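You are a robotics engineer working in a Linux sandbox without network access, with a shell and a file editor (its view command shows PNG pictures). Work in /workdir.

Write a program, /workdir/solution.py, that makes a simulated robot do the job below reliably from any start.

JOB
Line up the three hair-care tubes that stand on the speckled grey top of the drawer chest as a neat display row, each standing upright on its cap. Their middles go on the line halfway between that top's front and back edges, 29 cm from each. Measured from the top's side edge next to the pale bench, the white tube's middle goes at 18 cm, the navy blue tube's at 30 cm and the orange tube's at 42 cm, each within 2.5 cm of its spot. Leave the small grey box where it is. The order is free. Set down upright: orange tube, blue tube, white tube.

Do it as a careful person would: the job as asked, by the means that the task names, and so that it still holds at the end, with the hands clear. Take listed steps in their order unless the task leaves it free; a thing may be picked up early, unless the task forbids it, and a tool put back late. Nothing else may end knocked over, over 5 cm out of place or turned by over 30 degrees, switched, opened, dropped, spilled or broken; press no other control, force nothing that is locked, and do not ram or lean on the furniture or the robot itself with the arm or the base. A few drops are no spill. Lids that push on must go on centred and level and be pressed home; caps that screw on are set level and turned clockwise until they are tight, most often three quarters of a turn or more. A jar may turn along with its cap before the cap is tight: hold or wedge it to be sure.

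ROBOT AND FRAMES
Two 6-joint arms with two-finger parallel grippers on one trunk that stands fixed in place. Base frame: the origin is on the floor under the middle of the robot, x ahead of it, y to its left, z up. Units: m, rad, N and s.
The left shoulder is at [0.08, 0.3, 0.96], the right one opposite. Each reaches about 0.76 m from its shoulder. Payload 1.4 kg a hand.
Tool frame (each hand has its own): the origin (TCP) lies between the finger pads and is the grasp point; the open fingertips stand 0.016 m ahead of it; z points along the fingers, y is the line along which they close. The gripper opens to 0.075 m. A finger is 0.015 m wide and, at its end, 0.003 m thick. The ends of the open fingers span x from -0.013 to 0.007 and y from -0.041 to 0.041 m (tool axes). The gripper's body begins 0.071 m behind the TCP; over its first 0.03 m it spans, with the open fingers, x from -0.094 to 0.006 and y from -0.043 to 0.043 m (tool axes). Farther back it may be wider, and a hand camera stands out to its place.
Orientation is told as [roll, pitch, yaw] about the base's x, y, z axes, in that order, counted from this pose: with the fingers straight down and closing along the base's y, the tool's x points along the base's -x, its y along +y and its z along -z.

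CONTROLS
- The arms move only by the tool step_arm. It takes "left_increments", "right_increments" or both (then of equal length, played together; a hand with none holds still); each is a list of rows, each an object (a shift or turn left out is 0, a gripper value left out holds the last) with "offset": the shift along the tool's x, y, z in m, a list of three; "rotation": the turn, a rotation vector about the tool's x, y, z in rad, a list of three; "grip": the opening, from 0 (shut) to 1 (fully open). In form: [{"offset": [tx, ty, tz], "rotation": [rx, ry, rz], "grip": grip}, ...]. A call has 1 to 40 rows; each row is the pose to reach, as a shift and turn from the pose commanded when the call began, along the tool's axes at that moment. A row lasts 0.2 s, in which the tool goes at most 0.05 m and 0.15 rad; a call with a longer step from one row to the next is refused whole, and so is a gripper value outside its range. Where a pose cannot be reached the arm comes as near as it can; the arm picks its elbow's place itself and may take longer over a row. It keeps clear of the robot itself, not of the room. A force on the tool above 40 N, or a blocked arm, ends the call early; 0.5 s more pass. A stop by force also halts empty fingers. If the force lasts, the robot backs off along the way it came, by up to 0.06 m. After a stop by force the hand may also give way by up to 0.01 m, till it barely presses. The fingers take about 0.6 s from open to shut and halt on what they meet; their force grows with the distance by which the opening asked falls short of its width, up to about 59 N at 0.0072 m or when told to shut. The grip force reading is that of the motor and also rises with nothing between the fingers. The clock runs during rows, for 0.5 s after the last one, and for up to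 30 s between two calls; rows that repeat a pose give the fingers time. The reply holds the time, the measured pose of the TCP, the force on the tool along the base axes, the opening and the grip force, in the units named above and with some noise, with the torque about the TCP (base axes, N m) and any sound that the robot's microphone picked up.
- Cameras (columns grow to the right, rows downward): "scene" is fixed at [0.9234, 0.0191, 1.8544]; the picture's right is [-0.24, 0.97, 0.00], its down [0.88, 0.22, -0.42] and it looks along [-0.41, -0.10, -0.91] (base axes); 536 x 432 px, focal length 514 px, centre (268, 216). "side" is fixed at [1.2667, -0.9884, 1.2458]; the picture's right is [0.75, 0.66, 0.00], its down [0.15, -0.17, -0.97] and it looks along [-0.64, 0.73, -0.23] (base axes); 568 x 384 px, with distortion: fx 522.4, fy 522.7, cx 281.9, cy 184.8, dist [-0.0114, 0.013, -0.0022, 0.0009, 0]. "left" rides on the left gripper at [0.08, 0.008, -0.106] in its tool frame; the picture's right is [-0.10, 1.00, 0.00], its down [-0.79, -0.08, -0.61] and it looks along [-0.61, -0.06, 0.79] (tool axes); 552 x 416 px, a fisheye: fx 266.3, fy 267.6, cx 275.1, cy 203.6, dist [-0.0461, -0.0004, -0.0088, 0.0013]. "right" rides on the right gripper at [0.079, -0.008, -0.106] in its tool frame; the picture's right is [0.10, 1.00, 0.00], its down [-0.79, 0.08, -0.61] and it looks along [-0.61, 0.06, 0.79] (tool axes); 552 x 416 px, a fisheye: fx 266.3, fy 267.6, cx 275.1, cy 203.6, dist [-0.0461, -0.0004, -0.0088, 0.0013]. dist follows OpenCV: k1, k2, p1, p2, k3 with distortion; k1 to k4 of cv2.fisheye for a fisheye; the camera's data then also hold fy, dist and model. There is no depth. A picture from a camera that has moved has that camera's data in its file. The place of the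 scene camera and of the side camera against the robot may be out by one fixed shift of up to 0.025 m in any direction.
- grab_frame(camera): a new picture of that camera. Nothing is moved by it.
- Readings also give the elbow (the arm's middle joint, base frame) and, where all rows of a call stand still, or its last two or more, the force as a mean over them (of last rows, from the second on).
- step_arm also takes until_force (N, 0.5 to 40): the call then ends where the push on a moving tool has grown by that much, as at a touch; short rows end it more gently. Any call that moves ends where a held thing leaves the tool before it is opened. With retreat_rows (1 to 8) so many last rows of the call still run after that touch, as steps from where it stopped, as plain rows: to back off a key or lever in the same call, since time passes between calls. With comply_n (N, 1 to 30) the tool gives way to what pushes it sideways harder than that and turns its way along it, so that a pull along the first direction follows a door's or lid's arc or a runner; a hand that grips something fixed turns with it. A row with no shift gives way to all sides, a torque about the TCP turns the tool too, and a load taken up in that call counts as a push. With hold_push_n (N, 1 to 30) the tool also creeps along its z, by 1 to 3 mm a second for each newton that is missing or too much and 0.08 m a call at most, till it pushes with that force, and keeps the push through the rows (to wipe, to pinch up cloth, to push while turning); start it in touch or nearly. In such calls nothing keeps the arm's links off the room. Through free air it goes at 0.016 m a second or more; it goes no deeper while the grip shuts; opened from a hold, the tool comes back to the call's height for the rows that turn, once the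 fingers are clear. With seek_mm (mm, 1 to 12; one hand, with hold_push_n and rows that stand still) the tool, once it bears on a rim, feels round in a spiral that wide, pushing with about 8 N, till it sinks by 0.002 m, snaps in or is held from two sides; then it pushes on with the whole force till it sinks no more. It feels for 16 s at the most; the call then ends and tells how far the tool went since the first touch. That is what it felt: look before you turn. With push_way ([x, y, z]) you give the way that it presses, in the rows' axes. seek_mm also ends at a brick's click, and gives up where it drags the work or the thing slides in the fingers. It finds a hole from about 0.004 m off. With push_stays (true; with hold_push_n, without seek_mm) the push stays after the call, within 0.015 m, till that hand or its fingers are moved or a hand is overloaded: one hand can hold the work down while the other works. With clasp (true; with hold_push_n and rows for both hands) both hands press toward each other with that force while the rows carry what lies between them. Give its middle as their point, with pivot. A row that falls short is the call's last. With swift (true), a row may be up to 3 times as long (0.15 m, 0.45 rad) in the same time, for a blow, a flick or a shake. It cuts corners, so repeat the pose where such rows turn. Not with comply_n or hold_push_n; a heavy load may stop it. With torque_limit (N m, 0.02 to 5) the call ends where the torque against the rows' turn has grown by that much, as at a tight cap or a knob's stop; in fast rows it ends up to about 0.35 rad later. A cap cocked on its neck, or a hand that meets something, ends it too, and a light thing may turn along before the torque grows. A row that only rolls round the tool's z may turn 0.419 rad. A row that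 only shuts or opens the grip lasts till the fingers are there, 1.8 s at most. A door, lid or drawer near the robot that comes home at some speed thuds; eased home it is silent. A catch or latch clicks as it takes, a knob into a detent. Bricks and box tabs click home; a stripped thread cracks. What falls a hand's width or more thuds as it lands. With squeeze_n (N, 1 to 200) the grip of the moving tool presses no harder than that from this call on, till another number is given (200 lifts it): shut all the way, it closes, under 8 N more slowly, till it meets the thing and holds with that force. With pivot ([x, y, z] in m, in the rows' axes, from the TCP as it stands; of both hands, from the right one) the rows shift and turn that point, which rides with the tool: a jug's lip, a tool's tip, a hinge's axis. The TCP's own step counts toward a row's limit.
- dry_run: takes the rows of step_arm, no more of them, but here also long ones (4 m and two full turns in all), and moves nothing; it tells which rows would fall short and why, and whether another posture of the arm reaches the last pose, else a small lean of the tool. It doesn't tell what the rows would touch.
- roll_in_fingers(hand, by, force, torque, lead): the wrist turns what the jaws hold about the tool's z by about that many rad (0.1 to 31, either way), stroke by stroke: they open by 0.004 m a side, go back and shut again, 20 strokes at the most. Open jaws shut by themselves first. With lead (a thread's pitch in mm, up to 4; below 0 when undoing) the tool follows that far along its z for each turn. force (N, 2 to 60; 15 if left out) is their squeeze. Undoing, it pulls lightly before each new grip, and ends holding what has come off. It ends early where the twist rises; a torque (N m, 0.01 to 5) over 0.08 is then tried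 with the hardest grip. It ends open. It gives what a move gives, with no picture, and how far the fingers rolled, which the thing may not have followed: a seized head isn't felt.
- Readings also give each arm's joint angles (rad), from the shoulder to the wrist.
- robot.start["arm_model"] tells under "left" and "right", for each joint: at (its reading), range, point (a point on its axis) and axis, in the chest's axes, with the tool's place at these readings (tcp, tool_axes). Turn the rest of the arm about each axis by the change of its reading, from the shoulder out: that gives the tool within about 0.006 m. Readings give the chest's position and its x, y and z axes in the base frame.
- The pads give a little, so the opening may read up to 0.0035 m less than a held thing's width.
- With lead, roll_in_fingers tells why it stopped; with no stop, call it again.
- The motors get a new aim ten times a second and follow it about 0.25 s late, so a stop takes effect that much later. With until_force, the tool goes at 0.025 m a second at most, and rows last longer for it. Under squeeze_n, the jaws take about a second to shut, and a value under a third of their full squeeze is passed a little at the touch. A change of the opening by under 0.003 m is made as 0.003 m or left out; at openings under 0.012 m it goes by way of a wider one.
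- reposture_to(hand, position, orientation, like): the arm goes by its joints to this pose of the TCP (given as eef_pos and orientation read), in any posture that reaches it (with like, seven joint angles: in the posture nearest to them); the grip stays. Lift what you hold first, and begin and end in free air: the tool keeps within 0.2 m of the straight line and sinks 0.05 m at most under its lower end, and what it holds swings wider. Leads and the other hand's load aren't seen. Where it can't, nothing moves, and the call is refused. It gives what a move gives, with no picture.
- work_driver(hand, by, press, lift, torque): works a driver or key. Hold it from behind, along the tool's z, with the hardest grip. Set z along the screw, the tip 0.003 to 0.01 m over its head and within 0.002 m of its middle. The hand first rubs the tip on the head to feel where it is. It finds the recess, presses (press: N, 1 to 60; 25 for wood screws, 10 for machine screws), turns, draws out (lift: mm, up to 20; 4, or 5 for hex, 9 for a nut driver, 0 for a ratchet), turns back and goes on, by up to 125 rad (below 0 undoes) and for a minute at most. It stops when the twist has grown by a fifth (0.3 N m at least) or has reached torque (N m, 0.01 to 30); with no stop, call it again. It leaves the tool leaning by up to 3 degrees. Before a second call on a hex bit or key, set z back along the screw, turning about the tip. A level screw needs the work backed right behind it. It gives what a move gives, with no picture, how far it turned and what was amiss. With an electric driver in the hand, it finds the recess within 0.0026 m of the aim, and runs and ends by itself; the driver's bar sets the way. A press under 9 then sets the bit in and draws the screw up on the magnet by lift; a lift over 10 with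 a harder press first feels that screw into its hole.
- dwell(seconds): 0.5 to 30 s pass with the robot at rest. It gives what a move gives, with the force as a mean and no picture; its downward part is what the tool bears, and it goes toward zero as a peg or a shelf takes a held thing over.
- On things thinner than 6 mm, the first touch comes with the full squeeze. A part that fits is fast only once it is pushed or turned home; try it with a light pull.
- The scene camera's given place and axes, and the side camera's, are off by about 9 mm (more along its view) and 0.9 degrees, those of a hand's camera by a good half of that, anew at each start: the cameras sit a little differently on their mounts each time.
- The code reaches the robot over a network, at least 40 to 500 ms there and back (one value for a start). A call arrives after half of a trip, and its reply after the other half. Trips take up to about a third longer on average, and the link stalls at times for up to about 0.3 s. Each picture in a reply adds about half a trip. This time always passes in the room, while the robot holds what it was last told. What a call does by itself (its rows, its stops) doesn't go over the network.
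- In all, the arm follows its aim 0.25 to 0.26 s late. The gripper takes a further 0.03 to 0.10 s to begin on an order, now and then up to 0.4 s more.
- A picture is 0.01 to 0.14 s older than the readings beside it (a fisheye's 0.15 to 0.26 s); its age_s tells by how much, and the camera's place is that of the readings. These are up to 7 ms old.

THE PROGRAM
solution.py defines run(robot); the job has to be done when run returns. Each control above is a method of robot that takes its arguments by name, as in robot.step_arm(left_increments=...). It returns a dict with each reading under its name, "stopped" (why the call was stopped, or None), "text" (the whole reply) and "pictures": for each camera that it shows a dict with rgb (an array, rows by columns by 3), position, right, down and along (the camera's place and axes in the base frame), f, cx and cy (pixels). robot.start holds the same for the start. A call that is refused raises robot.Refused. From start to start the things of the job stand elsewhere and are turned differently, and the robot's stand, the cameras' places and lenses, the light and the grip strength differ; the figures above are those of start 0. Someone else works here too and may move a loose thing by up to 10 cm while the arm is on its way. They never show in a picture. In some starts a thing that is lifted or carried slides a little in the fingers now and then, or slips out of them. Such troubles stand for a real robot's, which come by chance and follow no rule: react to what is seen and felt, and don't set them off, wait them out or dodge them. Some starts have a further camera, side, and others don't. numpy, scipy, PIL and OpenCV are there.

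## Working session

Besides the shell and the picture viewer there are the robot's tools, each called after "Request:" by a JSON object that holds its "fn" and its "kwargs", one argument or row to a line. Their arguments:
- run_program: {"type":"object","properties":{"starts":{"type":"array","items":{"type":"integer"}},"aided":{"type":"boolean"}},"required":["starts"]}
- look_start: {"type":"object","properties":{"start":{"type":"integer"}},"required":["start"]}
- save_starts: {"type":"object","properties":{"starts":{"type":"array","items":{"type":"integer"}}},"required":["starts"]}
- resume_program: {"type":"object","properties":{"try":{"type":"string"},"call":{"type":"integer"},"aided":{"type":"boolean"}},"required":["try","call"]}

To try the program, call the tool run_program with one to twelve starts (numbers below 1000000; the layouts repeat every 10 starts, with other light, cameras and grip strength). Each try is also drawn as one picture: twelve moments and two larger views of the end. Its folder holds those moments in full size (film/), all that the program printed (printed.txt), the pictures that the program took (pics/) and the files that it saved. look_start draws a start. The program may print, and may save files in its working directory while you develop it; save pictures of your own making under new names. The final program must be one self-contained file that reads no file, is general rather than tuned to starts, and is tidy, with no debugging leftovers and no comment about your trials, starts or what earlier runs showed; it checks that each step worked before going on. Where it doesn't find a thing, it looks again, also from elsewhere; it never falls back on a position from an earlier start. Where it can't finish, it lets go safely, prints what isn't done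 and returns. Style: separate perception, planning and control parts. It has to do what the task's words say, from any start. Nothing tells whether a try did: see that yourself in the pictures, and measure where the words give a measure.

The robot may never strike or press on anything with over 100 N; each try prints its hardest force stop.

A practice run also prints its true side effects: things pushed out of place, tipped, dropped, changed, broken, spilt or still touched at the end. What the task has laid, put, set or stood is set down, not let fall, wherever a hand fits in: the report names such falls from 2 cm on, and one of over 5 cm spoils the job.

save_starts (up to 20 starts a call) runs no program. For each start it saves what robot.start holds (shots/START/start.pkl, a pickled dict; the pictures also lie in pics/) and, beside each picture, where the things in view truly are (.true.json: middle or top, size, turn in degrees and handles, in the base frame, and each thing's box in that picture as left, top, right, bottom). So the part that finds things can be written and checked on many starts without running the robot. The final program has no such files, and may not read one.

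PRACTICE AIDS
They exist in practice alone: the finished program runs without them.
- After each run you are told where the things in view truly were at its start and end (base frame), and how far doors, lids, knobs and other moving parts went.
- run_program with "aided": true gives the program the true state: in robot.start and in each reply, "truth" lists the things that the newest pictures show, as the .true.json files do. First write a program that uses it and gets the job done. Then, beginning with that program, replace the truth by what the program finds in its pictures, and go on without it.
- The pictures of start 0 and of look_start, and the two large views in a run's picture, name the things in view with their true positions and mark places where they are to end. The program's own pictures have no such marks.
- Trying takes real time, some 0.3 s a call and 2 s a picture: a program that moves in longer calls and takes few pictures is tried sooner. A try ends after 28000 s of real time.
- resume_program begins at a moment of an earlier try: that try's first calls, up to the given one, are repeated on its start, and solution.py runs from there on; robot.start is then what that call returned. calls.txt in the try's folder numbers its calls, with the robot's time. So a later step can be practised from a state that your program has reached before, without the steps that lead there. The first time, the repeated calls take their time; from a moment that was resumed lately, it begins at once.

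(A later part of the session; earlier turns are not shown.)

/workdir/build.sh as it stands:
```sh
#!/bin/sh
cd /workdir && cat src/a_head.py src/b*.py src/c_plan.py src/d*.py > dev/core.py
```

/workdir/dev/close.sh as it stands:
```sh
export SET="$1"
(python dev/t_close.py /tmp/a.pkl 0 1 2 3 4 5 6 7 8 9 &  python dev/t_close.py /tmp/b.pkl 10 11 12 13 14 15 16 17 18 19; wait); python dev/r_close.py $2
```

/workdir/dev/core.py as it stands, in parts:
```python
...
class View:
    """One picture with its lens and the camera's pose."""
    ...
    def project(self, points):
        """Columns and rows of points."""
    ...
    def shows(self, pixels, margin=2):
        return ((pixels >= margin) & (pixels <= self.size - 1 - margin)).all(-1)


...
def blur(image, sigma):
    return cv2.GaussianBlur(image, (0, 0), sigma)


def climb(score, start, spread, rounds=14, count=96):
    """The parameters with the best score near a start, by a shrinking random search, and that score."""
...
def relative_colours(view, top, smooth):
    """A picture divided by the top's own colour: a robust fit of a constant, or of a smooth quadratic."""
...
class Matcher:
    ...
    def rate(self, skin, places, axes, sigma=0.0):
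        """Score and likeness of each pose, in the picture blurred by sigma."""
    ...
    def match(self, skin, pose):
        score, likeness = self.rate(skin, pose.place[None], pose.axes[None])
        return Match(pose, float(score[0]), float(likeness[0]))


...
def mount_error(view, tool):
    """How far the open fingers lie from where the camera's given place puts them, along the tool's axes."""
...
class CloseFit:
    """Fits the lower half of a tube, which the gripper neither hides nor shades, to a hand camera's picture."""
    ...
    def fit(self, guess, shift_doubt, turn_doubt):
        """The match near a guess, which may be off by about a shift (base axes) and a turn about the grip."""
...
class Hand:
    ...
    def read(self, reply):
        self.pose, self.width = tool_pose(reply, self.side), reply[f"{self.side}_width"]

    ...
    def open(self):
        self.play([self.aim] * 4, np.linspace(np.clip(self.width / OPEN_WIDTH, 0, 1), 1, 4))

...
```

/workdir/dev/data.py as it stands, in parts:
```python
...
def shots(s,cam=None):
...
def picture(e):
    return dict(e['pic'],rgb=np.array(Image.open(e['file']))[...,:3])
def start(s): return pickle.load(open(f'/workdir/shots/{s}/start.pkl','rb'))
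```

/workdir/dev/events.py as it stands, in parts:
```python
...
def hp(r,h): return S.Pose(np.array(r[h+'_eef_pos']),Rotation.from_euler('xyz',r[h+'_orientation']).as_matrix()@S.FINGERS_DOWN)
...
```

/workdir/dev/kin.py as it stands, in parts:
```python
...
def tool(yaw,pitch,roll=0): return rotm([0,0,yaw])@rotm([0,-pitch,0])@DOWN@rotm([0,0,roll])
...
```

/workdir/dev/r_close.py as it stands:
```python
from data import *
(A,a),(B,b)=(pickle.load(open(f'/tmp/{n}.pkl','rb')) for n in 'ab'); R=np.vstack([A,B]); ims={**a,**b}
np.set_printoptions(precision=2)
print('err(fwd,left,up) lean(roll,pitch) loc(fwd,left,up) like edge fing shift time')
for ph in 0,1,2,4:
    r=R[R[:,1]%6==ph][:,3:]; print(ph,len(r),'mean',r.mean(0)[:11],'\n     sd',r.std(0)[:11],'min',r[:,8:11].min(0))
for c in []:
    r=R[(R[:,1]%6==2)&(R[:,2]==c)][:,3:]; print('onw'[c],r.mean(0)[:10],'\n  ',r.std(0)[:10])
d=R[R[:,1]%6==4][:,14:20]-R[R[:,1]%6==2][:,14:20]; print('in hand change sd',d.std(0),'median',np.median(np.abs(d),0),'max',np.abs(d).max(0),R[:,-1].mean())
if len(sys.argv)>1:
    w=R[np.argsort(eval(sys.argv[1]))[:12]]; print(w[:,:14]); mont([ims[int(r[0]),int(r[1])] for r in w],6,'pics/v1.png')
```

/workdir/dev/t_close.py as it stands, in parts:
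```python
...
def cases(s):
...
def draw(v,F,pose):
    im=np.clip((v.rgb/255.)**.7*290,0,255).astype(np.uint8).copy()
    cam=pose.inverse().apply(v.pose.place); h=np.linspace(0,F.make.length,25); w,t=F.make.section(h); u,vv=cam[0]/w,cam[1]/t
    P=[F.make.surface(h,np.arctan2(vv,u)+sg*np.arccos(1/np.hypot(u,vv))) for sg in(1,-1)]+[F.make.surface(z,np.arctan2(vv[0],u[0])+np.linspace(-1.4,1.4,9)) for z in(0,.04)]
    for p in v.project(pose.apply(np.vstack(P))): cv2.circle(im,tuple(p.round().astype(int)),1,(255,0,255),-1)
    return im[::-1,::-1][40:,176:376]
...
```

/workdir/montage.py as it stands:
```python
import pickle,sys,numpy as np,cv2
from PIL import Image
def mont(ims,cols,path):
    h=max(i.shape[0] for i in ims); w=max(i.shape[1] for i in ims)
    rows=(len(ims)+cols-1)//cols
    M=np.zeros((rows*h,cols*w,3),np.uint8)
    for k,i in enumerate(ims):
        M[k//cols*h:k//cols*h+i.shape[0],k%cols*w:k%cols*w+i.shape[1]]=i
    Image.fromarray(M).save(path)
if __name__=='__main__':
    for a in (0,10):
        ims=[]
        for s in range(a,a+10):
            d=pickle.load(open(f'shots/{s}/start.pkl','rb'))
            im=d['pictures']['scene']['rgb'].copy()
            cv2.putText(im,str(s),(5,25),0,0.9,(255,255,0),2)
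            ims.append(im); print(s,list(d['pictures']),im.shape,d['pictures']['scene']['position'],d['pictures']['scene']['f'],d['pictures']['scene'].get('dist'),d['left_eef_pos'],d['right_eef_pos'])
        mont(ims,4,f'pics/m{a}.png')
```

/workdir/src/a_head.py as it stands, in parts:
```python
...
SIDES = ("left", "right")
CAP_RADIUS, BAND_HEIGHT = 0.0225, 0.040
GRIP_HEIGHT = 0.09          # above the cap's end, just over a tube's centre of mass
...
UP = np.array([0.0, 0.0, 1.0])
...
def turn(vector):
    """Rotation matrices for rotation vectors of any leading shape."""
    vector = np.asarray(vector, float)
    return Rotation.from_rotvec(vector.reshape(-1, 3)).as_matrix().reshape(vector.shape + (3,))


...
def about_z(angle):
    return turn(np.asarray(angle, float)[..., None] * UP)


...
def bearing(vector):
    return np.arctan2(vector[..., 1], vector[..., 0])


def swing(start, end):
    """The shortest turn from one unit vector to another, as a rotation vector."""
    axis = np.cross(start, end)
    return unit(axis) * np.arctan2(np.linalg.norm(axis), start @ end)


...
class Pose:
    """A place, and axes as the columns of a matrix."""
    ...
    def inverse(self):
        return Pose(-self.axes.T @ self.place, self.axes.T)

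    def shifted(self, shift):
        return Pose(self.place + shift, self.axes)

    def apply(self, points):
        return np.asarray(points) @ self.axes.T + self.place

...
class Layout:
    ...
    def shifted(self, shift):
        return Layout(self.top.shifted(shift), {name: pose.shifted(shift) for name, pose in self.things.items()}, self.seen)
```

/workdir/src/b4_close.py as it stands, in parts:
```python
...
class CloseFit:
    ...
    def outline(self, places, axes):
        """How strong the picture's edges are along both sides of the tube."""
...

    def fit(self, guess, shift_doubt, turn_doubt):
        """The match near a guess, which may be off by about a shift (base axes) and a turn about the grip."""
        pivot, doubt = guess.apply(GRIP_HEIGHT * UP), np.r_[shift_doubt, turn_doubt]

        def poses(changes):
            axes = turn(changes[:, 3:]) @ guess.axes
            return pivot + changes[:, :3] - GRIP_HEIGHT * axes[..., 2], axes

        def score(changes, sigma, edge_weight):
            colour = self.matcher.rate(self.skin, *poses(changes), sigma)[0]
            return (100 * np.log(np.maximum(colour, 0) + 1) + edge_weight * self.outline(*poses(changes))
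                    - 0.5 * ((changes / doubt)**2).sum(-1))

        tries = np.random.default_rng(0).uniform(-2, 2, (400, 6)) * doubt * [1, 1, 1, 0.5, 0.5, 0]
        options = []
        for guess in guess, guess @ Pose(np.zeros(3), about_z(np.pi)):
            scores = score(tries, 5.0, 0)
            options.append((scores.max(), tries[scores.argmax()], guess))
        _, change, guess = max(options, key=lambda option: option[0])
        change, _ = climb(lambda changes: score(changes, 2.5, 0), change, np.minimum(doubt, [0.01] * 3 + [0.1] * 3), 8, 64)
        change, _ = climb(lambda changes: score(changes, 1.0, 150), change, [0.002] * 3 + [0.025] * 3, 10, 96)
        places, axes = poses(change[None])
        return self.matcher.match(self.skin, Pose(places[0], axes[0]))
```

Request:
{"fn": "run_program", "kwargs": {
  "starts": [20,23,26],
  "aided": true
}}

```text
start 20: the program ran to its end; ended at 201 s after 111 calls; force stops 0; side effects: white tube tipped; white tube on the floor; white tube was dropped, not set down; picture: runs/009_start20/film.png
truly, at the start (base frame, m): orange conditioner tube middle [0.5, -0.018, 0.969], turned 110.0 degrees; supply chest worktop top [0.62, 0.02, 0.87], turned 90.0 degrees; navy hair mask tube middle [0.52, 0.112, 0.974], turned 60.0 degrees; white scalp cream tube middle [0.51, -0.158, 0.959], turned 130.0 degrees; scalp cream flip lid middle [0.51, -0.158, 0.873], turned to -0.0 degrees (shut 0.0, open 150.0); hair mask flip lid middle [0.52, 0.112, 0.873], turned to -0.0 degrees (shut 0.0, open 150.0); conditioner flip lid middle [0.5, -0.018, 0.873], turned to -0.0 degrees (shut 0.0, open 150.0)
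truly, at the end (base frame, m): orange conditioner tube middle [0.628, -0.101, 0.969], turned 86.0 degrees; supply chest worktop top [0.62, 0.02, 0.87], turned 90.0 degrees; navy hair mask tube middle [0.627, 0.018, 0.974], turned 58.0 degrees; white scalp cream tube middle [0.158, -0.323, 0.018], turned -95.0 degrees
truly, parts that move: scalp cream flip lid turns from 0 (shut) to 150 (open) degrees: -0 at the start, -0 to -0 on the way, 0 at the end; hair mask flip lid turns from 0 (shut) to 150 (open) degrees: -0 at the start, -0 to -0 on the way, -0 at the end; conditioner flip lid turns from 0 (shut) to 150 (open) degrees: -0 at the start, -0 to -0 on the way, -0 at the end; top supply chest drawer slides from 0 (shut) to 445 (open) mm: 0 at the start, 0 to 0 on the way, 0 at the end; second supply chest drawer slides from 0 (shut) to 445 (open) mm: 0 at the start, 0 to 0 on the way, 0 at the end
Done: the orange tube stands 8 mm from its spot.
Done: the navy tube stands 7 mm from its spot.
Not done: the white tube was not found.

start 23: the program ran to its end; ended at 192 s after 118 calls; force stops 0; side effects: none; picture: runs/009_start23/film.png
truly, at the start (base frame, m): orange conditioner tube middle [0.431, -0.03, 0.969], turned 110.0 degrees; supply chest worktop top [0.62, -0.03, 0.87], turned 90.0 degrees; navy hair mask tube middle [0.451, 0.1, 0.974], turned 60.0 degrees; white scalp cream tube middle [0.441, -0.17, 0.959], turned 130.0 degrees; scalp cream flip lid middle [0.441, -0.17, 0.873], turned to -0.0 degrees (shut 0.0, open 150.0); hair mask flip lid middle [0.451, 0.1, 0.873], turned to -0.0 degrees (shut 0.0, open 150.0); conditioner flip lid middle [0.431, -0.03, 0.873], turned to -0.0 degrees (shut 0.0, open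 150.0)
truly, at the end (base frame, m): orange conditioner tube middle [0.625, -0.148, 0.969], turned 141.0 degrees; supply chest worktop top [0.62, -0.03, 0.87], turned 90.0 degrees; navy hair mask tube middle [0.629, -0.03, 0.974], turned 51.0 degrees; white scalp cream tube middle [0.613, 0.083, 0.959], turned 146.0 degrees; conditioner flip lid middle [0.625, -0.148, 0.873], turned to -0.0 degrees (shut 0.0, open 150.0)
truly, parts that move: scalp cream flip lid turns from 0 (shut) to 150 (open) degrees: -0 at the start, -0 to -0 on the way, -0 at the end; hair mask flip lid turns from 0 (shut) to 150 (open) degrees: -0 at the start, -0 to -0 on the way, -0 at the end; conditioner flip lid turns from 0 (shut) to 150 (open) degrees: -0 at the start, -0 to -0 on the way, -0 at the end; top supply chest drawer slides from 0 (shut) to 445 (open) mm: 0 at the start, 0 to 0 on the way, 0 at the end
Setback: the orange tube has no clear way from here.
Done: the orange tube stands 6 mm from its spot.
Done: the navy tube stands 9 mm from its spot.
Done: the white tube stands 10 mm from its spot.

start 26: the program ran to its end; ended at 206 s after 115 calls; force stops 0; side effects: none; picture: runs/009_start26/film.png
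truly, at the start (base frame, m): orange conditioner tube middle [0.455, -0.03, 0.969], turned 110.0 degrees; supply chest worktop top [0.67, -0.03, 0.87], turned 90.0 degrees; navy hair mask tube middle [0.475, 0.1, 0.974], turned 60.0 degrees; white scalp cream tube middle [0.465, -0.17, 0.959], turned 130.0 degrees; scalp cream flip lid middle [0.465, -0.17, 0.873], turned to -0.0 degrees (shut 0.0, open 150.0); hair mask flip lid middle [0.475, 0.1, 0.873], turned to -0.0 degrees (shut 0.0, open 150.0); conditioner flip lid middle [0.455, -0.03, 0.873], turned to -0.0 degrees (shut 0.0, open 150.0)
truly, at the end (base frame, m): orange conditioner tube middle [0.674, -0.147, 0.969], turned 142.0 degrees; supply chest worktop top [0.67, -0.03, 0.87], turned 90.0 degrees; navy hair mask tube middle [0.671, -0.029, 0.974], turned 21.0 degrees; white scalp cream tube middle [0.666, 0.085, 0.959], turned 121.0 degrees
truly, parts that move: scalp cream flip lid turns from 0 (shut) to 150 (open) degrees: -0 at the start, -0 to -0 on the way, -0 at the end; hair mask flip lid turns from 0 (shut) to 150 (open) degrees: -0 at the start, -0 to -0 on the way, -0 at the end; conditioner flip lid turns from 0 (shut) to 150 (open) degrees: -0 at the start, -0 to -0 on the way, -0 at the end; top supply chest drawer slides from 0 (shut) to 445 (open) mm: 0 at the start, 0 to 0 on the way, 0 at the end; second supply chest drawer slides from 0 (shut) to 445 (open) mm: 0 at the start, 0 to 0 on the way, 0 at the end
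Done: the orange tube stands 8 mm from its spot.
Done: the navy tube stands 3 mm from its spot.
Done: the white tube stands 4 mm from its spot.
```

```bash
cd /workdir && grep -n "plan" runs/009_start20/trace.txt; awk '/plan white/{f=1} f' runs/009_start20/trace.txt | cut -c1-190 | head -64
```

```text
14:   plan orange left [[0.498, -0.022, -0.14], [0.558, -0.063, -0.63], [0.618, -0.104, -0.559]] 7.3
56:   plan navy left [[0.535, 0.109, -0.419], [0.586, 0.063, -0.423], [0.637, 0.017, -0.419]] 3.4
99:   plan white left [[0.52, -0.167, -0.698], [0.506, 0.023, -0.556], [0.632, 0.132, -0.419]] 4.2
   plan white left [[0.52, -0.167, -0.698], [0.506, 0.023, -0.556], [0.632, 0.132, -0.419]] 4.2
 68  108.6 glide<travel<approach        l [ 0.435 -0.096  1.181] [  0 -70 -40] w74.9 f0
 69  108.6 grab<survey<g                scene
   saw o[7, -121] n[6, -3] w[-111, -179] b[172, 8] top[631, 12]
 70  112.0 glide<approach<step          l [ 0.435 -0.098  0.986] [  0 -70 -40] w74.9 f0
 71  112.0 grab<survey<g                scene
   saw o[7, -121] n[6, -4] w[-111, -179] b[172, 8] top[631, 12]
 72  112.0 grab<hand_view<sight         left
   fit q0.94 foot[517, -164, -4] d[-3, 3, -4] lean[0.7, 4.2]
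   in hand [102, 6, -28] lead[0, 0, 8, 0, 0, 0]
 73  116.0 glide<take<step              l [ 0.484 -0.129  0.959] [-10 -72 -30] w74.9 f0
 74  116.0 grab<hand_view<sight         left
   fit q0.95 foot[516, -164, -1] d[-1, 1, 3] lean[1.0, 4.3]
   in hand [44, 1, 2] lead[1, 0, 6, 0, -3, 0]
 75  118.1 glide<take<step              l [ 0.484 -0.129  0.96 ] [-10 -72 -30] w74.9 f0
 76  119.7 glide<take<step              l [ 0.517 -0.157  0.966] [-11 -72 -29] w74.9 f0
 77  119.7 grab<hand_view<sight         left
   fit q0.96 foot[516, -166, -2] d[0, -2, -2] lean[5.0, 2.9]
   in hand [8, 0, -7] lead[1, 0, 3, 0, 1, 0]
 78  122.0 glide<take<step              l [ 0.524 -0.162  0.962] [-13 -68 -28] w74.9 f0
 79  123.0 glide<settle<take            l [ 0.525 -0.161  0.961] [-15 -68 -26] w74.9 f0
 80  125.8 shut<take<step               l [ 0.525 -0.161  0.96 ] [-15 -68 -26] w39.4 f20 | white [505, -155, 1, 3]
 81  127.7 glide<hover<carry            l [ 0.525 -0.163  0.971] [-14 -67 -27] w39.4 f22 | white [506, -155, 11, 3]
 82  127.7 grab<survey<g                scene
   saw o[7, -121] n[6, -4] w[-111, -179]? b[172, 8] top[628, 15]
 83  127.7 grab<hand_view<sight         left
   fit q0.93 foot[503, -158, 14] d[-13, 9, 5] lean[9.9, 4.4]
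   in hand [-12, 4, 3] lead[7, 0, 23, 0, -53, 0]
 84  134.1 glide<hover<carry            l [ 0.525 -0.14   0.985] [-13 -77 -88] w39.4 f23 | white [526, -139, 22, 7]
 85  135.2 glide<hover<carry            l [ 0.522 -0.138  0.976] [-16 -76 -86] w39.4 f23 | white [522, -136, 14, 6]
 86  137.7 glide<hover<carry            l [ 0.458 -0.186  0.98 ] [-11 -69 -91] w38.6 f23 | white [461, -167, 16, 4]
 87  139.7 glide<hover<carry            l [ 0.4   -0.235  0.992] [-11 -67 -88] w38.6 f23 | white [401, -215, 28, 4]
 88  141.3 glide<hover<carry            l [ 0.354 -0.21   0.989] [-12 -67 -84] w38.6 f23 | white [352, -188, 26, 6]
 89  143.1 glide<hover<carry            l [ 0.306 -0.155  0.989] [-13 -66 -81] w38.6 f23 | white [303, -132, 26, 6]
 90  145.4 glide<hover<carry            l [ 0.251 -0.081  0.988] [-13 -66 -78] w38.6 f23 | white [246, -58, 27, 6]
 91  145.4 grab<hand_view<sight         left
   fit q0.94 foot[240, -51, 30] d[0, 7, -2] lean[10.5, -13.0]
   in hand [-8, 4, 0] lead[40, 0, -33, 0, -180, 0]
 92  148.1 glide<hover<carry            l [ 0.248 -0.077  0.979] [-13 -72 -76] w38.6 f22 | white [243, -64, 17, 2]
 93  150.1 glide<settle<carry           l [ 0.219 -0.08   0.981] [  13  -73 -109] w38.6 f23 | white [229, -68, 18, 6]
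 94  151.0 glide<settle<carry           l [ 0.217 -0.078  0.977] [  14  -74 -111] w38.6 f22 | white [228, -68, 16, 7]
 95  152.0 glide<settle<carry           l [ 0.216 -0.079  0.976] [  17  -74 -113] w38.6 f24 | white [228, -69, 15, 8]
 96  153.4 glide<let_go<carry           l [ 0.212 -0.08   0.96 ] [  17  -74 -114] w38.6 f22 | white [223, -71, -2, 8]
 97  155.9 glide<let_go<carry           l [ 0.226 -0.115  1.001] [  40  -82 -134] w38.6 f23 | white [236, -119, 39, 14]
 98  157.9 open<let_go<carry            l [ 0.226 -0.117  1.008] [  53  -82 -147] w74.9 f0 heard: thud, thud | white [159, -324, -941, 0]
 99  160.1 glide<clear<step             l [ 0.222 -0.011  1.027] [  67  -82 -161] w74.9 f0 | white [158, -323, -941, 0]
100  162.5 glide<travel<clear           l [ 0.313 -0.14   1.233] [-20 -85 -67] w74.9 f0
101  164.9 glide<travel<clear           l [ 0.379 -0.067  1.223] [  20  -87 -135] w74.9 f0
102  164.9 grab<survey<g                scene
   saw o[7, -121] n[6, -3] w[1, 120]? b[172, 8] top[628, 15]
103  170.4 glide<travel<rest            l [ 0.38  -0.068  1.223] [  24  -86 -140] w74.9 f0
104  176.4 glide<travel<rest            l [0.334 0.3   1.181] [  1 -70  -1] w74.9 f0
105  176.4 grab<survey<g                scene
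   saw o[7, -121] n[6, -3] w[1, 120]? b[172, 8] top[628, 15]
106  182.5 glide<travel<look            l [0.333 0.302 1.178] [  4 -39 -35] w74.9 f0
107  182.5 grab<fill_in<look            left
108  191.8 glide<travel<rest            l [0.333 0.3   1.18 ] [-25 -78  34] w74.9 f0
109  193.9 glide<travel<look            r [ 0.33  -0.301  1.18 ] [ -5 -40  37] w74.9 f0
110  193.9 grab<fill_in<look            right
111  200.7 glide<travel<rest            r [ 0.33  -0.3    1.181] [ 29 -78 -40] w74.9 f0
## Done: the orange tube stands 8 mm from its spot.
## Done: the navy tube stands 7 mm from its spot.
## Not done: the white tube was not found.
```

View /workdir/runs/009_start20/film.png

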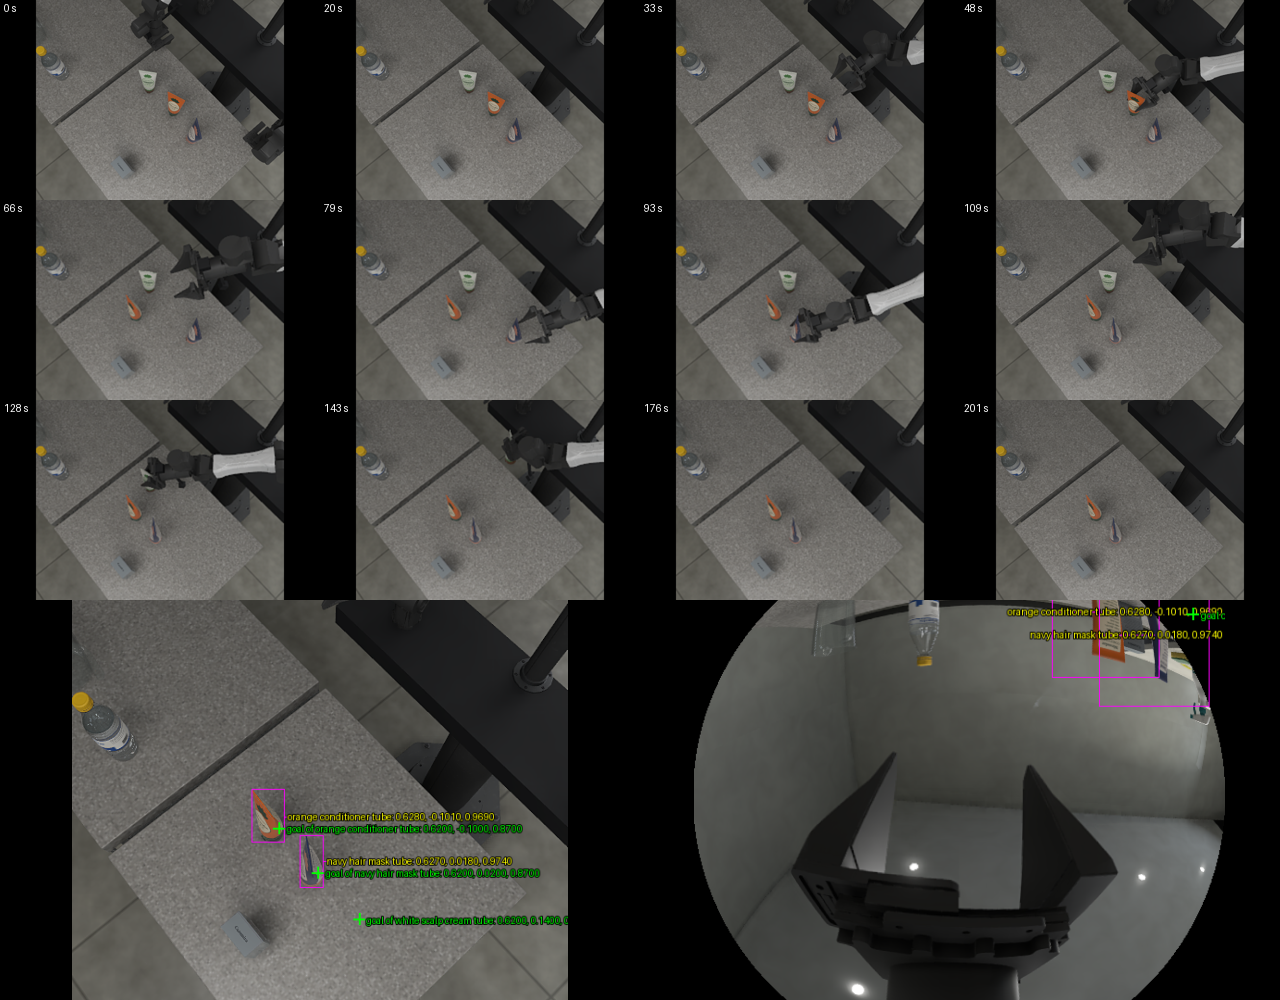

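```bash
cd /workdir && sed -n 80,88p runs/009_start20/calls.txt | cut -c1-300; python - <<'E'
import pickle,numpy as np
L=pickle.load(open('/workdir/runs/009_start20/log.pkl','rb'))
for e in L:
    if e['n'] in (70,73,79,81,84,85,86,87): print(e['n'],np.round(e['reading']['left_joint angles'],2),e['reading']['left_wrist_force'],e['reading'].get('stopped'))
st=pickle.load(open('/workdir/shots/0/start.pkl','rb')); print(st['arm_model']['left']['range'])
E
```

```text
80 125.8 s step_arm
81 127.7 s step_arm
82 127.9 s grab_frame
83 128.6 s grab_frame
84 134.1 s step_arm
85 135.2 s step_arm
86 137.7 s step_arm
87 139.7 s step_arm
88 141.3 s step_arm
70 [ 0.86  0.33  0.    1.9  -0.31  1.73  0.05] [-0.5, -2.5, 1.5] None
73 [ 0.81  0.56  0.    1.69 -0.36  1.66  0.09] [-5.0, 4.1, -0.3] None
79 [ 0.78  0.76  0.    1.29 -0.11  1.62  0.12] [-2.5, 1.9, 1.2] None
81 [ 0.79  0.76  0.    1.24 -0.05  1.62  0.12] [-1.4, 2.4, -2.9] None
84 [ 0.53  1.25  0.    0.31  0.61  0.4  -0.51] [2.3, -2.8, -0.4] None
85 [ 0.53  1.24  0.    0.35  0.62  0.39 -0.54] [-7.5, 4.0, -1.5] None
86 [ 0.68  1.05  0.    0.61  0.61  0.59 -0.54] [0.0, 0.3, -3.9] None
87 [ 0.83  0.91  0.    0.84  0.4   0.76 -0.37] [8.7, -8.0, -1.2] None
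[[-2.58309, 3.01942], [-1.53589, 2.05949], [0.0, 0.0], [0.03491, 3.05433], [-1.53589, 1.53589], [0.03491, 3.10669], [-2.05949, 2.05949]]
```

```bash
cd /workdir && cat > /tmp/c.py <<'E'
import sys; sys.path.insert(0,'/workdir/dev')
from data import *
d='/workdir/runs/009_start20'; E={e['n']:e for e in shots(d,('left',))}
g=None
for n in 72,74,77,83:
    e=E[n]; v=S.View(picture(e)); tool=hp(e['reading'],'left')
    if n!=83: sh=S.mount_error(v,tool)
    v.pose=v.pose.shifted(-tool.axes@sh); T=e['tubes']['white']
    g=g or T
    m=S.CloseFit(v,S.Pose(e['top'],np.eye(3)),'white').fit(g,[.007]*3 if n!=83 else [.004,.004,.008],[.04,.04,.08] if n!=83 else [.06]*3); g=m.pose
    print(n,'yaw',np.degrees(S.bearing(g.axes[:,0])).round(),'true',np.degrees(S.bearing(T.axes[:,0])).round(),round(m.likeness,2))
E
python /tmp/c.py
```

```text
72 yaw 130.0 true 130.0 0.95
74 yaw 130.0 true 130.0 0.95
77 yaw 132.0 true 130.0 0.96
83 yaw -50.0 true 106.0 0.94
```

```bash
cd /workdir && python - <<'E'
p='src/b4_close.py'; s=open(p).read()
s=s[:s.index('    def fit(self')]+'''    def fit(self, guess, doubt):
        """The match near a guess. The doubt is a shift and a turn about the grip: ahead, to the left and up."""
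        pivot, doubt = guess.apply(GRIP_HEIGHT * UP), np.array(doubt)
        frame = about_z(bearing(pivot - self.view.pose.place))

        def poses(changes):
            axes = turn(changes[:, 3:] @ frame.T) @ guess.axes
            return pivot + changes[:, :3] @ frame.T - GRIP_HEIGHT * axes[..., 2], axes

        def score(changes, sigma, edge_weight=0.0):
            colour = np.log(np.maximum(self.matcher.rate(self.skin, *poses(changes), sigma)[0], 0) + 1)
            return KC * (colour + edge_weight * self.outline(*poses(changes))) - 0.5 * ((changes / doubt)**2).sum(-1)

        tries = np.random.default_rng(0).uniform(-2.3, 2.3, (400, 6)) * doubt * [1, 1, 1, 0.3, 0.3, 1]
        change = tries[score(tries, 5.0).argmax()]
        change, _ = climb(lambda changes: score(changes, 2.5), change, np.minimum(doubt, [0.01] * 3 + [0.2] * 3), 8, 64)
        change, _ = climb(lambda changes: score(changes, 1.0, 1.5), change, np.minimum(doubt, [0.002] * 3 + [0.025, 0.025, 0.1]), 10)
        places, axes = poses(change[None])
        return self.matcher.match(self.skin, Pose(places[0], axes[0]))

    def fit_either_face(self, guess, doubt):
        turned = guess @ Pose(np.zeros(3), about_z(np.pi))
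        return max(self.fit(guess, doubt), self.fit(turned, doubt), key=lambda match: match.score)
KC=40
'''
open(p,'w').write(s)
E
./build.sh
cat > dev/t_chain.py <<'E'
from t_close import *
def upright(p): return S.Pose(p.apply([0,0,.09])-.09*S.UP,S.about_z(S.bearing(p.axes[:,0])))
FAR,NEAR,SHUT,HELD=[.02,.02,.015,.05,.03,.1],[.007,.007,.007,.05,.03,.08],[.005,.004,.005,.05,.03,.35],[.001,.001,.008,.02,.08,.1]
exec(os.environ.get('SET',''))
R=[]; rng=np.random.default_rng(1); ims={}
for s in map(int,sys.argv[2:]):
    for k,e,v,tool,name,sh,f in cases(s):
        if k%6 not in (0,1,2,4): continue
        t=time.time(); T=e['tubes'][name]; F=S.CloseFit(v,S.Pose(e['top'],np.eye(3)),name)
        if k%6==0: m=F.fit_either_face(S.Pose(T.place+np.r_[rng.uniform(-.035,.035,2),0],S.about_z(rng.normal()*.08+np.pi*rng.integers(2))@T.axes),FAR)
        if k%6==1: m=F.fit(upright(m.pose),NEAR)
        if k%6==2:
            g=upright(m.pose); g=g.shifted((tool.place-g.place)@tool.axes[:,1]*tool.axes[:,1]*0); m=F.fit(g,SHUT); H=tool.inverse()@m.pose
        if k%6==4: m=F.fit(tool@H,HELD)
        A=S.about_z(S.bearing(tool.axes[:,2]))
        err=(m.pose.apply([0,0,.09])-T.apply([0,0,.09]))@A*1e3; lean=np.degrees(S.swing(T.axes[:,2],m.pose.axes[:,2])@A)
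        loc=(m.pose.apply([0,0,.09])-tool.place)@A*1e3; dy=np.degrees(S.bearing((T.axes.T@m.pose.axes)[:,0]))
        R.append((s,k,'onw'.index(name[0]),*err,*lean[:2],*loc,m.likeness,(dy+90)%180-90,abs(dy)>90,*(tool.inverse().apply(m.pose.place)*1e3),*np.degrees(m.pose.axes[:,2]@tool.axes),time.time()-t)); ims[s,k]=draw(v,F,m.pose)
pickle.dump((np.array(R),ims),open(sys.argv[1],'wb'))
E
sed -i 's/t_close.py/t_chain.py/g' dev/close.sh; sed -i "s/'min',r\[:,8:11\].min(0))/'minq',r[:,8].min().round(2),'maxfwd',np.abs(r[:,0]).max().round())/; s/like edge fing shift time/like dyaw flipped/" dev/r_close.py
bash dev/close.sh ""; bash dev/close.sh "S.KC=100"
```

```text
err(fwd,left,up) lean(roll,pitch) loc(fwd,left,up) like dyaw flipped
0 64 mean [  5.51  -0.43   6.87  -0.36  -0.5  115.15  -0.4    6.14   0.92   0.87   0.67] 
     sd [ 4.72  5.27 11.76  2.2   1.85  4.87  5.22 12.48  0.02  0.04  0.07] minq 0.88 maxfwd 15.0
1 64 mean [ 4.8   0.05  6.63 -0.55 -0.02 49.31  0.12  9.63  0.92  0.84  0.69] 
     sd [ 3.01  4.97  9.84  2.35  2.05  3.11  5.23 10.14  0.02  0.06  0.07] minq 0.88 maxfwd 12.0
2 64 mean [ 2.61  0.22  6.67 -0.54  0.27  2.92  0.16  3.5   0.92  0.87  0.69] 
     sd [3.3  4.86 8.32 2.13 1.98 4.2  1.24 8.78 0.03 0.05 0.07] minq 0.87 maxfwd 10.0
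4 64 mean [ 1.63  0.43  7.77 -0.67 -0.17  2.49  0.23  3.61  0.92  0.88  0.69] 
     sd [2.92 3.39 8.05 1.87 2.12 3.63 1.07 8.97 0.05 0.05 0.07] minq 0.61 maxfwd 14.0
in hand change sd [1.49 0.94 2.62 0.69 0.94 1.98] median [0.8  0.32 1.48 0.44 0.31 1.15] max [ 4.6   4.04 10.79  1.94  3.54  6.47] 0.8990784622728825
err(fwd,left,up) lean(roll,pitch) loc(fwd,left,up) like dyaw flipped
0 64 mean [  5.51  -0.43   6.87  -0.36  -0.5  115.15  -0.4    6.14   0.92   0.87   0.67] 
     sd [ 4.72  5.27 11.76  2.2   1.85  4.87  5.22 12.48  0.02  0.04  0.07] minq 0.88 maxfwd 15.0
1 64 mean [ 4.8   0.05  6.63 -0.55 -0.02 49.31  0.12  9.63  0.92  0.84  0.69] 
     sd [ 3.01  4.97  9.84  2.35  2.05  3.11  5.23 10.14  0.02  0.06  0.07] minq 0.88 maxfwd 12.0
2 64 mean [ 2.61  0.22  6.67 -0.54  0.27  2.92  0.16  3.5   0.92  0.87  0.69] 
     sd [3.3  4.86 8.32 2.13 1.98 4.2  1.24 8.78 0.03 0.05 0.07] minq 0.87 maxfwd 10.0
4 64 mean [ 1.63  0.43  7.77 -0.67 -0.17  2.49  0.23  3.61  0.92  0.88  0.69] 
     sd [2.92 3.39 8.05 1.87 2.12 3.63 1.07 8.97 0.05 0.05 0.07] minq 0.61 maxfwd 14.0
in hand change sd [1.49 0.94 2.62 0.69 0.94 1.98] median [0.8  0.32 1.48 0.44 0.31 1.15] max [ 4.6   4.04 10.79  1.94  3.54  6.47] 0.8990784622728825Traceback (most recent call last):
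  File "/workdir/dev/t_chain.py", line 7, in <module>
    for k,e,v,tool,name,sh,f in cases(s):
                                ~~~~~^^^
  File "/workdir/dev/t_close.py", line 8, in cases
    if e['reading'][side+'_width']>.073: shift[side],f=S.mount_error(v,tool)
                                         ^^^^^^^^^^^^^
ValueError: too many values to unpack (expected 2)
Traceback (most recent call last):
  File "/workdir/dev/t_chain.py", line 7, in <module>
    for k,e,v,tool,name,sh,f in cases(s):
                                ~~~~~^^^
  File "/workdir/dev/t_close.py", line 8, in cases
    if e['reading'][side+'_width']>.073: shift[side],f=S.mount_error(v,tool)
                                         ^^^^^^^^^^^^^
ValueError: too many values to unpack (expected 2)
Traceback (most recent call last):
  File "/workdir/dev/t_chain.py", line 7, in <module>
    for k,e,v,tool,name,sh,f in cases(s):
                                ~~~~~^^^
  File "/workdir/dev/t_close.py", line 8, in cases
    if e['reading'][side+'_width']>.073: shift[side],f=S.mount_error(v,tool)
                                         ^^^^^^^^^^^^^
ValueError: too many values to unpack (expected 2)
Traceback (most recent call last):
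  File "/workdir/dev/t_chain.py", line 7, in <module>
    for k,e,v,tool,name,sh,f in cases(s):
                                ~~~~~^^^
  File "/workdir/dev/t_close.py", line 8, in cases
    if e['reading'][side+'_width']>.073: shift[side],f=S.mount_error(v,tool)
                                         ^^^^^^^^^^^^^
ValueError: too many values to unpack (expected 2)
```

```bash
cd /workdir && sed -i 's/shift\[side\],f=S.mount_error(v,tool)/shift[side],f=S.mount_error(v,tool),0/' dev/t_close.py && sed -i '1a rm -f /tmp/a.pkl /tmp/b.pkl' dev/close.sh && bash dev/close.sh "" 2>&1 | tail -11; bash dev/close.sh "S.KC=100" 2>&1 | tail -9
```

```text
err(fwd,left,up) lean(roll,pitch) loc(fwd,left,up) like dyaw flipped
0 64 mean [  7.12  -0.26   6.64  -0.54   0.1  116.76  -0.24   5.91   0.92   1.     0.  ] 
     sd [ 4.87  5.02 11.46  2.2   0.57  4.68  4.99 12.3   0.02  4.44  0.  ] minq 0.87 maxfwd 21.0
1 64 mean [ 6.05  0.11  6.43 -0.62  0.49 50.56  0.18  9.43  0.92  1.39  0.  ] 
     sd [ 3.09  5.02  9.79  2.22  0.72  3.5   5.28 10.17  0.02  5.04  0.  ] minq 0.88 maxfwd 12.0
2 64 mean [ 2.98  0.03  6.64 -0.39  0.57  3.29 -0.04  3.48  0.92  1.67  0.  ] 
     sd [2.56 5.02 8.73 1.99 0.88 2.88 1.19 9.07 0.02 7.62 0.  ] minq 0.87 maxfwd 9.0
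4 64 mean [ 2.39  0.15  7.44 -0.42  0.66  3.24 -0.05  3.28  0.91  0.82  0.  ] 
     sd [3.12 3.58 8.45 1.87 1.8  2.95 1.17 9.26 0.06 9.15 0.  ] minq 0.48 maxfwd 11.0
in hand change sd [1.19 0.78 1.91 0.44 0.53 1.22] median [0.57 0.27 1.13 0.32 0.16 0.9 ] max [5.66 3.47 6.7  1.77 2.53 4.25] 0.7804296603426337
0 64 mean [  6.76  -0.32   6.68  -0.47   0.15 116.4   -0.29   5.95   0.92   2.08   0.  ] 
     sd [ 4.19  5.14 11.59  2.19  0.99  4.24  5.08 12.36  0.02  5.8   0.  ] minq 0.88 maxfwd 18.0
1 64 mean [ 5.8   0.08  6.43 -0.61  0.52 50.32  0.15  9.43  0.93  3.02  0.  ] 
     sd [ 3.43  4.99  9.87  2.22  1.43  3.86  5.25 10.2   0.02  7.04  0.  ] minq 0.88 maxfwd 12.0
2 64 mean [ 2.82  0.13  6.62 -0.48  0.53  3.13  0.07  3.45  0.92  2.08  0.  ] 
     sd [3.03 4.9  8.6  2.07 1.49 3.42 1.13 9.   0.02 7.46 0.  ] minq 0.87 maxfwd 10.0
4 64 mean [ 2.15  0.33  7.44 -0.58  0.46  3.    0.13  3.27  0.92  1.16  0.  ] 
     sd [ 3.53  3.56  8.46  1.96  2.52  3.61  1.27  9.24  0.05 10.86  0.  ] minq 0.61 maxfwd 11.0
in hand change sd [1.34 0.81 2.02 0.52 0.86 1.41] median [0.48 0.27 1.2  0.3  0.2  0.88] max [5.8  3.54 5.59 1.94 5.32 4.53] 0.7903316067531705
```

```bash
cd /workdir && sed -i 's/CAP_RADIUS, BAND_HEIGHT = 0.0225/CAP_RADIUS, BAND_HEIGHT = 0.022/' src/a_head.py && ./build.sh && cat > /tmp/c.py <<'E'
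import sys; sys.path.insert(0,'/workdir/dev')
from t_close import *
ims=[]
for k,e,v,tool,name,sh,f in cases(12):
    if k in (18,22):
        top=S.Pose(e['top'],np.eye(3)); c=S.relative_colours(v,top,False); print(np.median((S.blur(v.rgb,.6)+1)/c,(0,1)))
        px=v.project(top.apply(np.mgrid[-0.27:0.27:40j, -0.28:0.28:40j, :1].reshape(3, -1).T)); im=v.rgb.astype(np.uint8)
        for p in px[v.shows(px)]: im[int(p[1]),int(p[0])]=(255,0,255)
        ims.append(im[::-1,::-1])
mont(ims,2,'pics/v1.png')
E
python /tmp/c.py
```

```text
[159.968 150.589 132.635]
[130.99   89.375  71.013]
```

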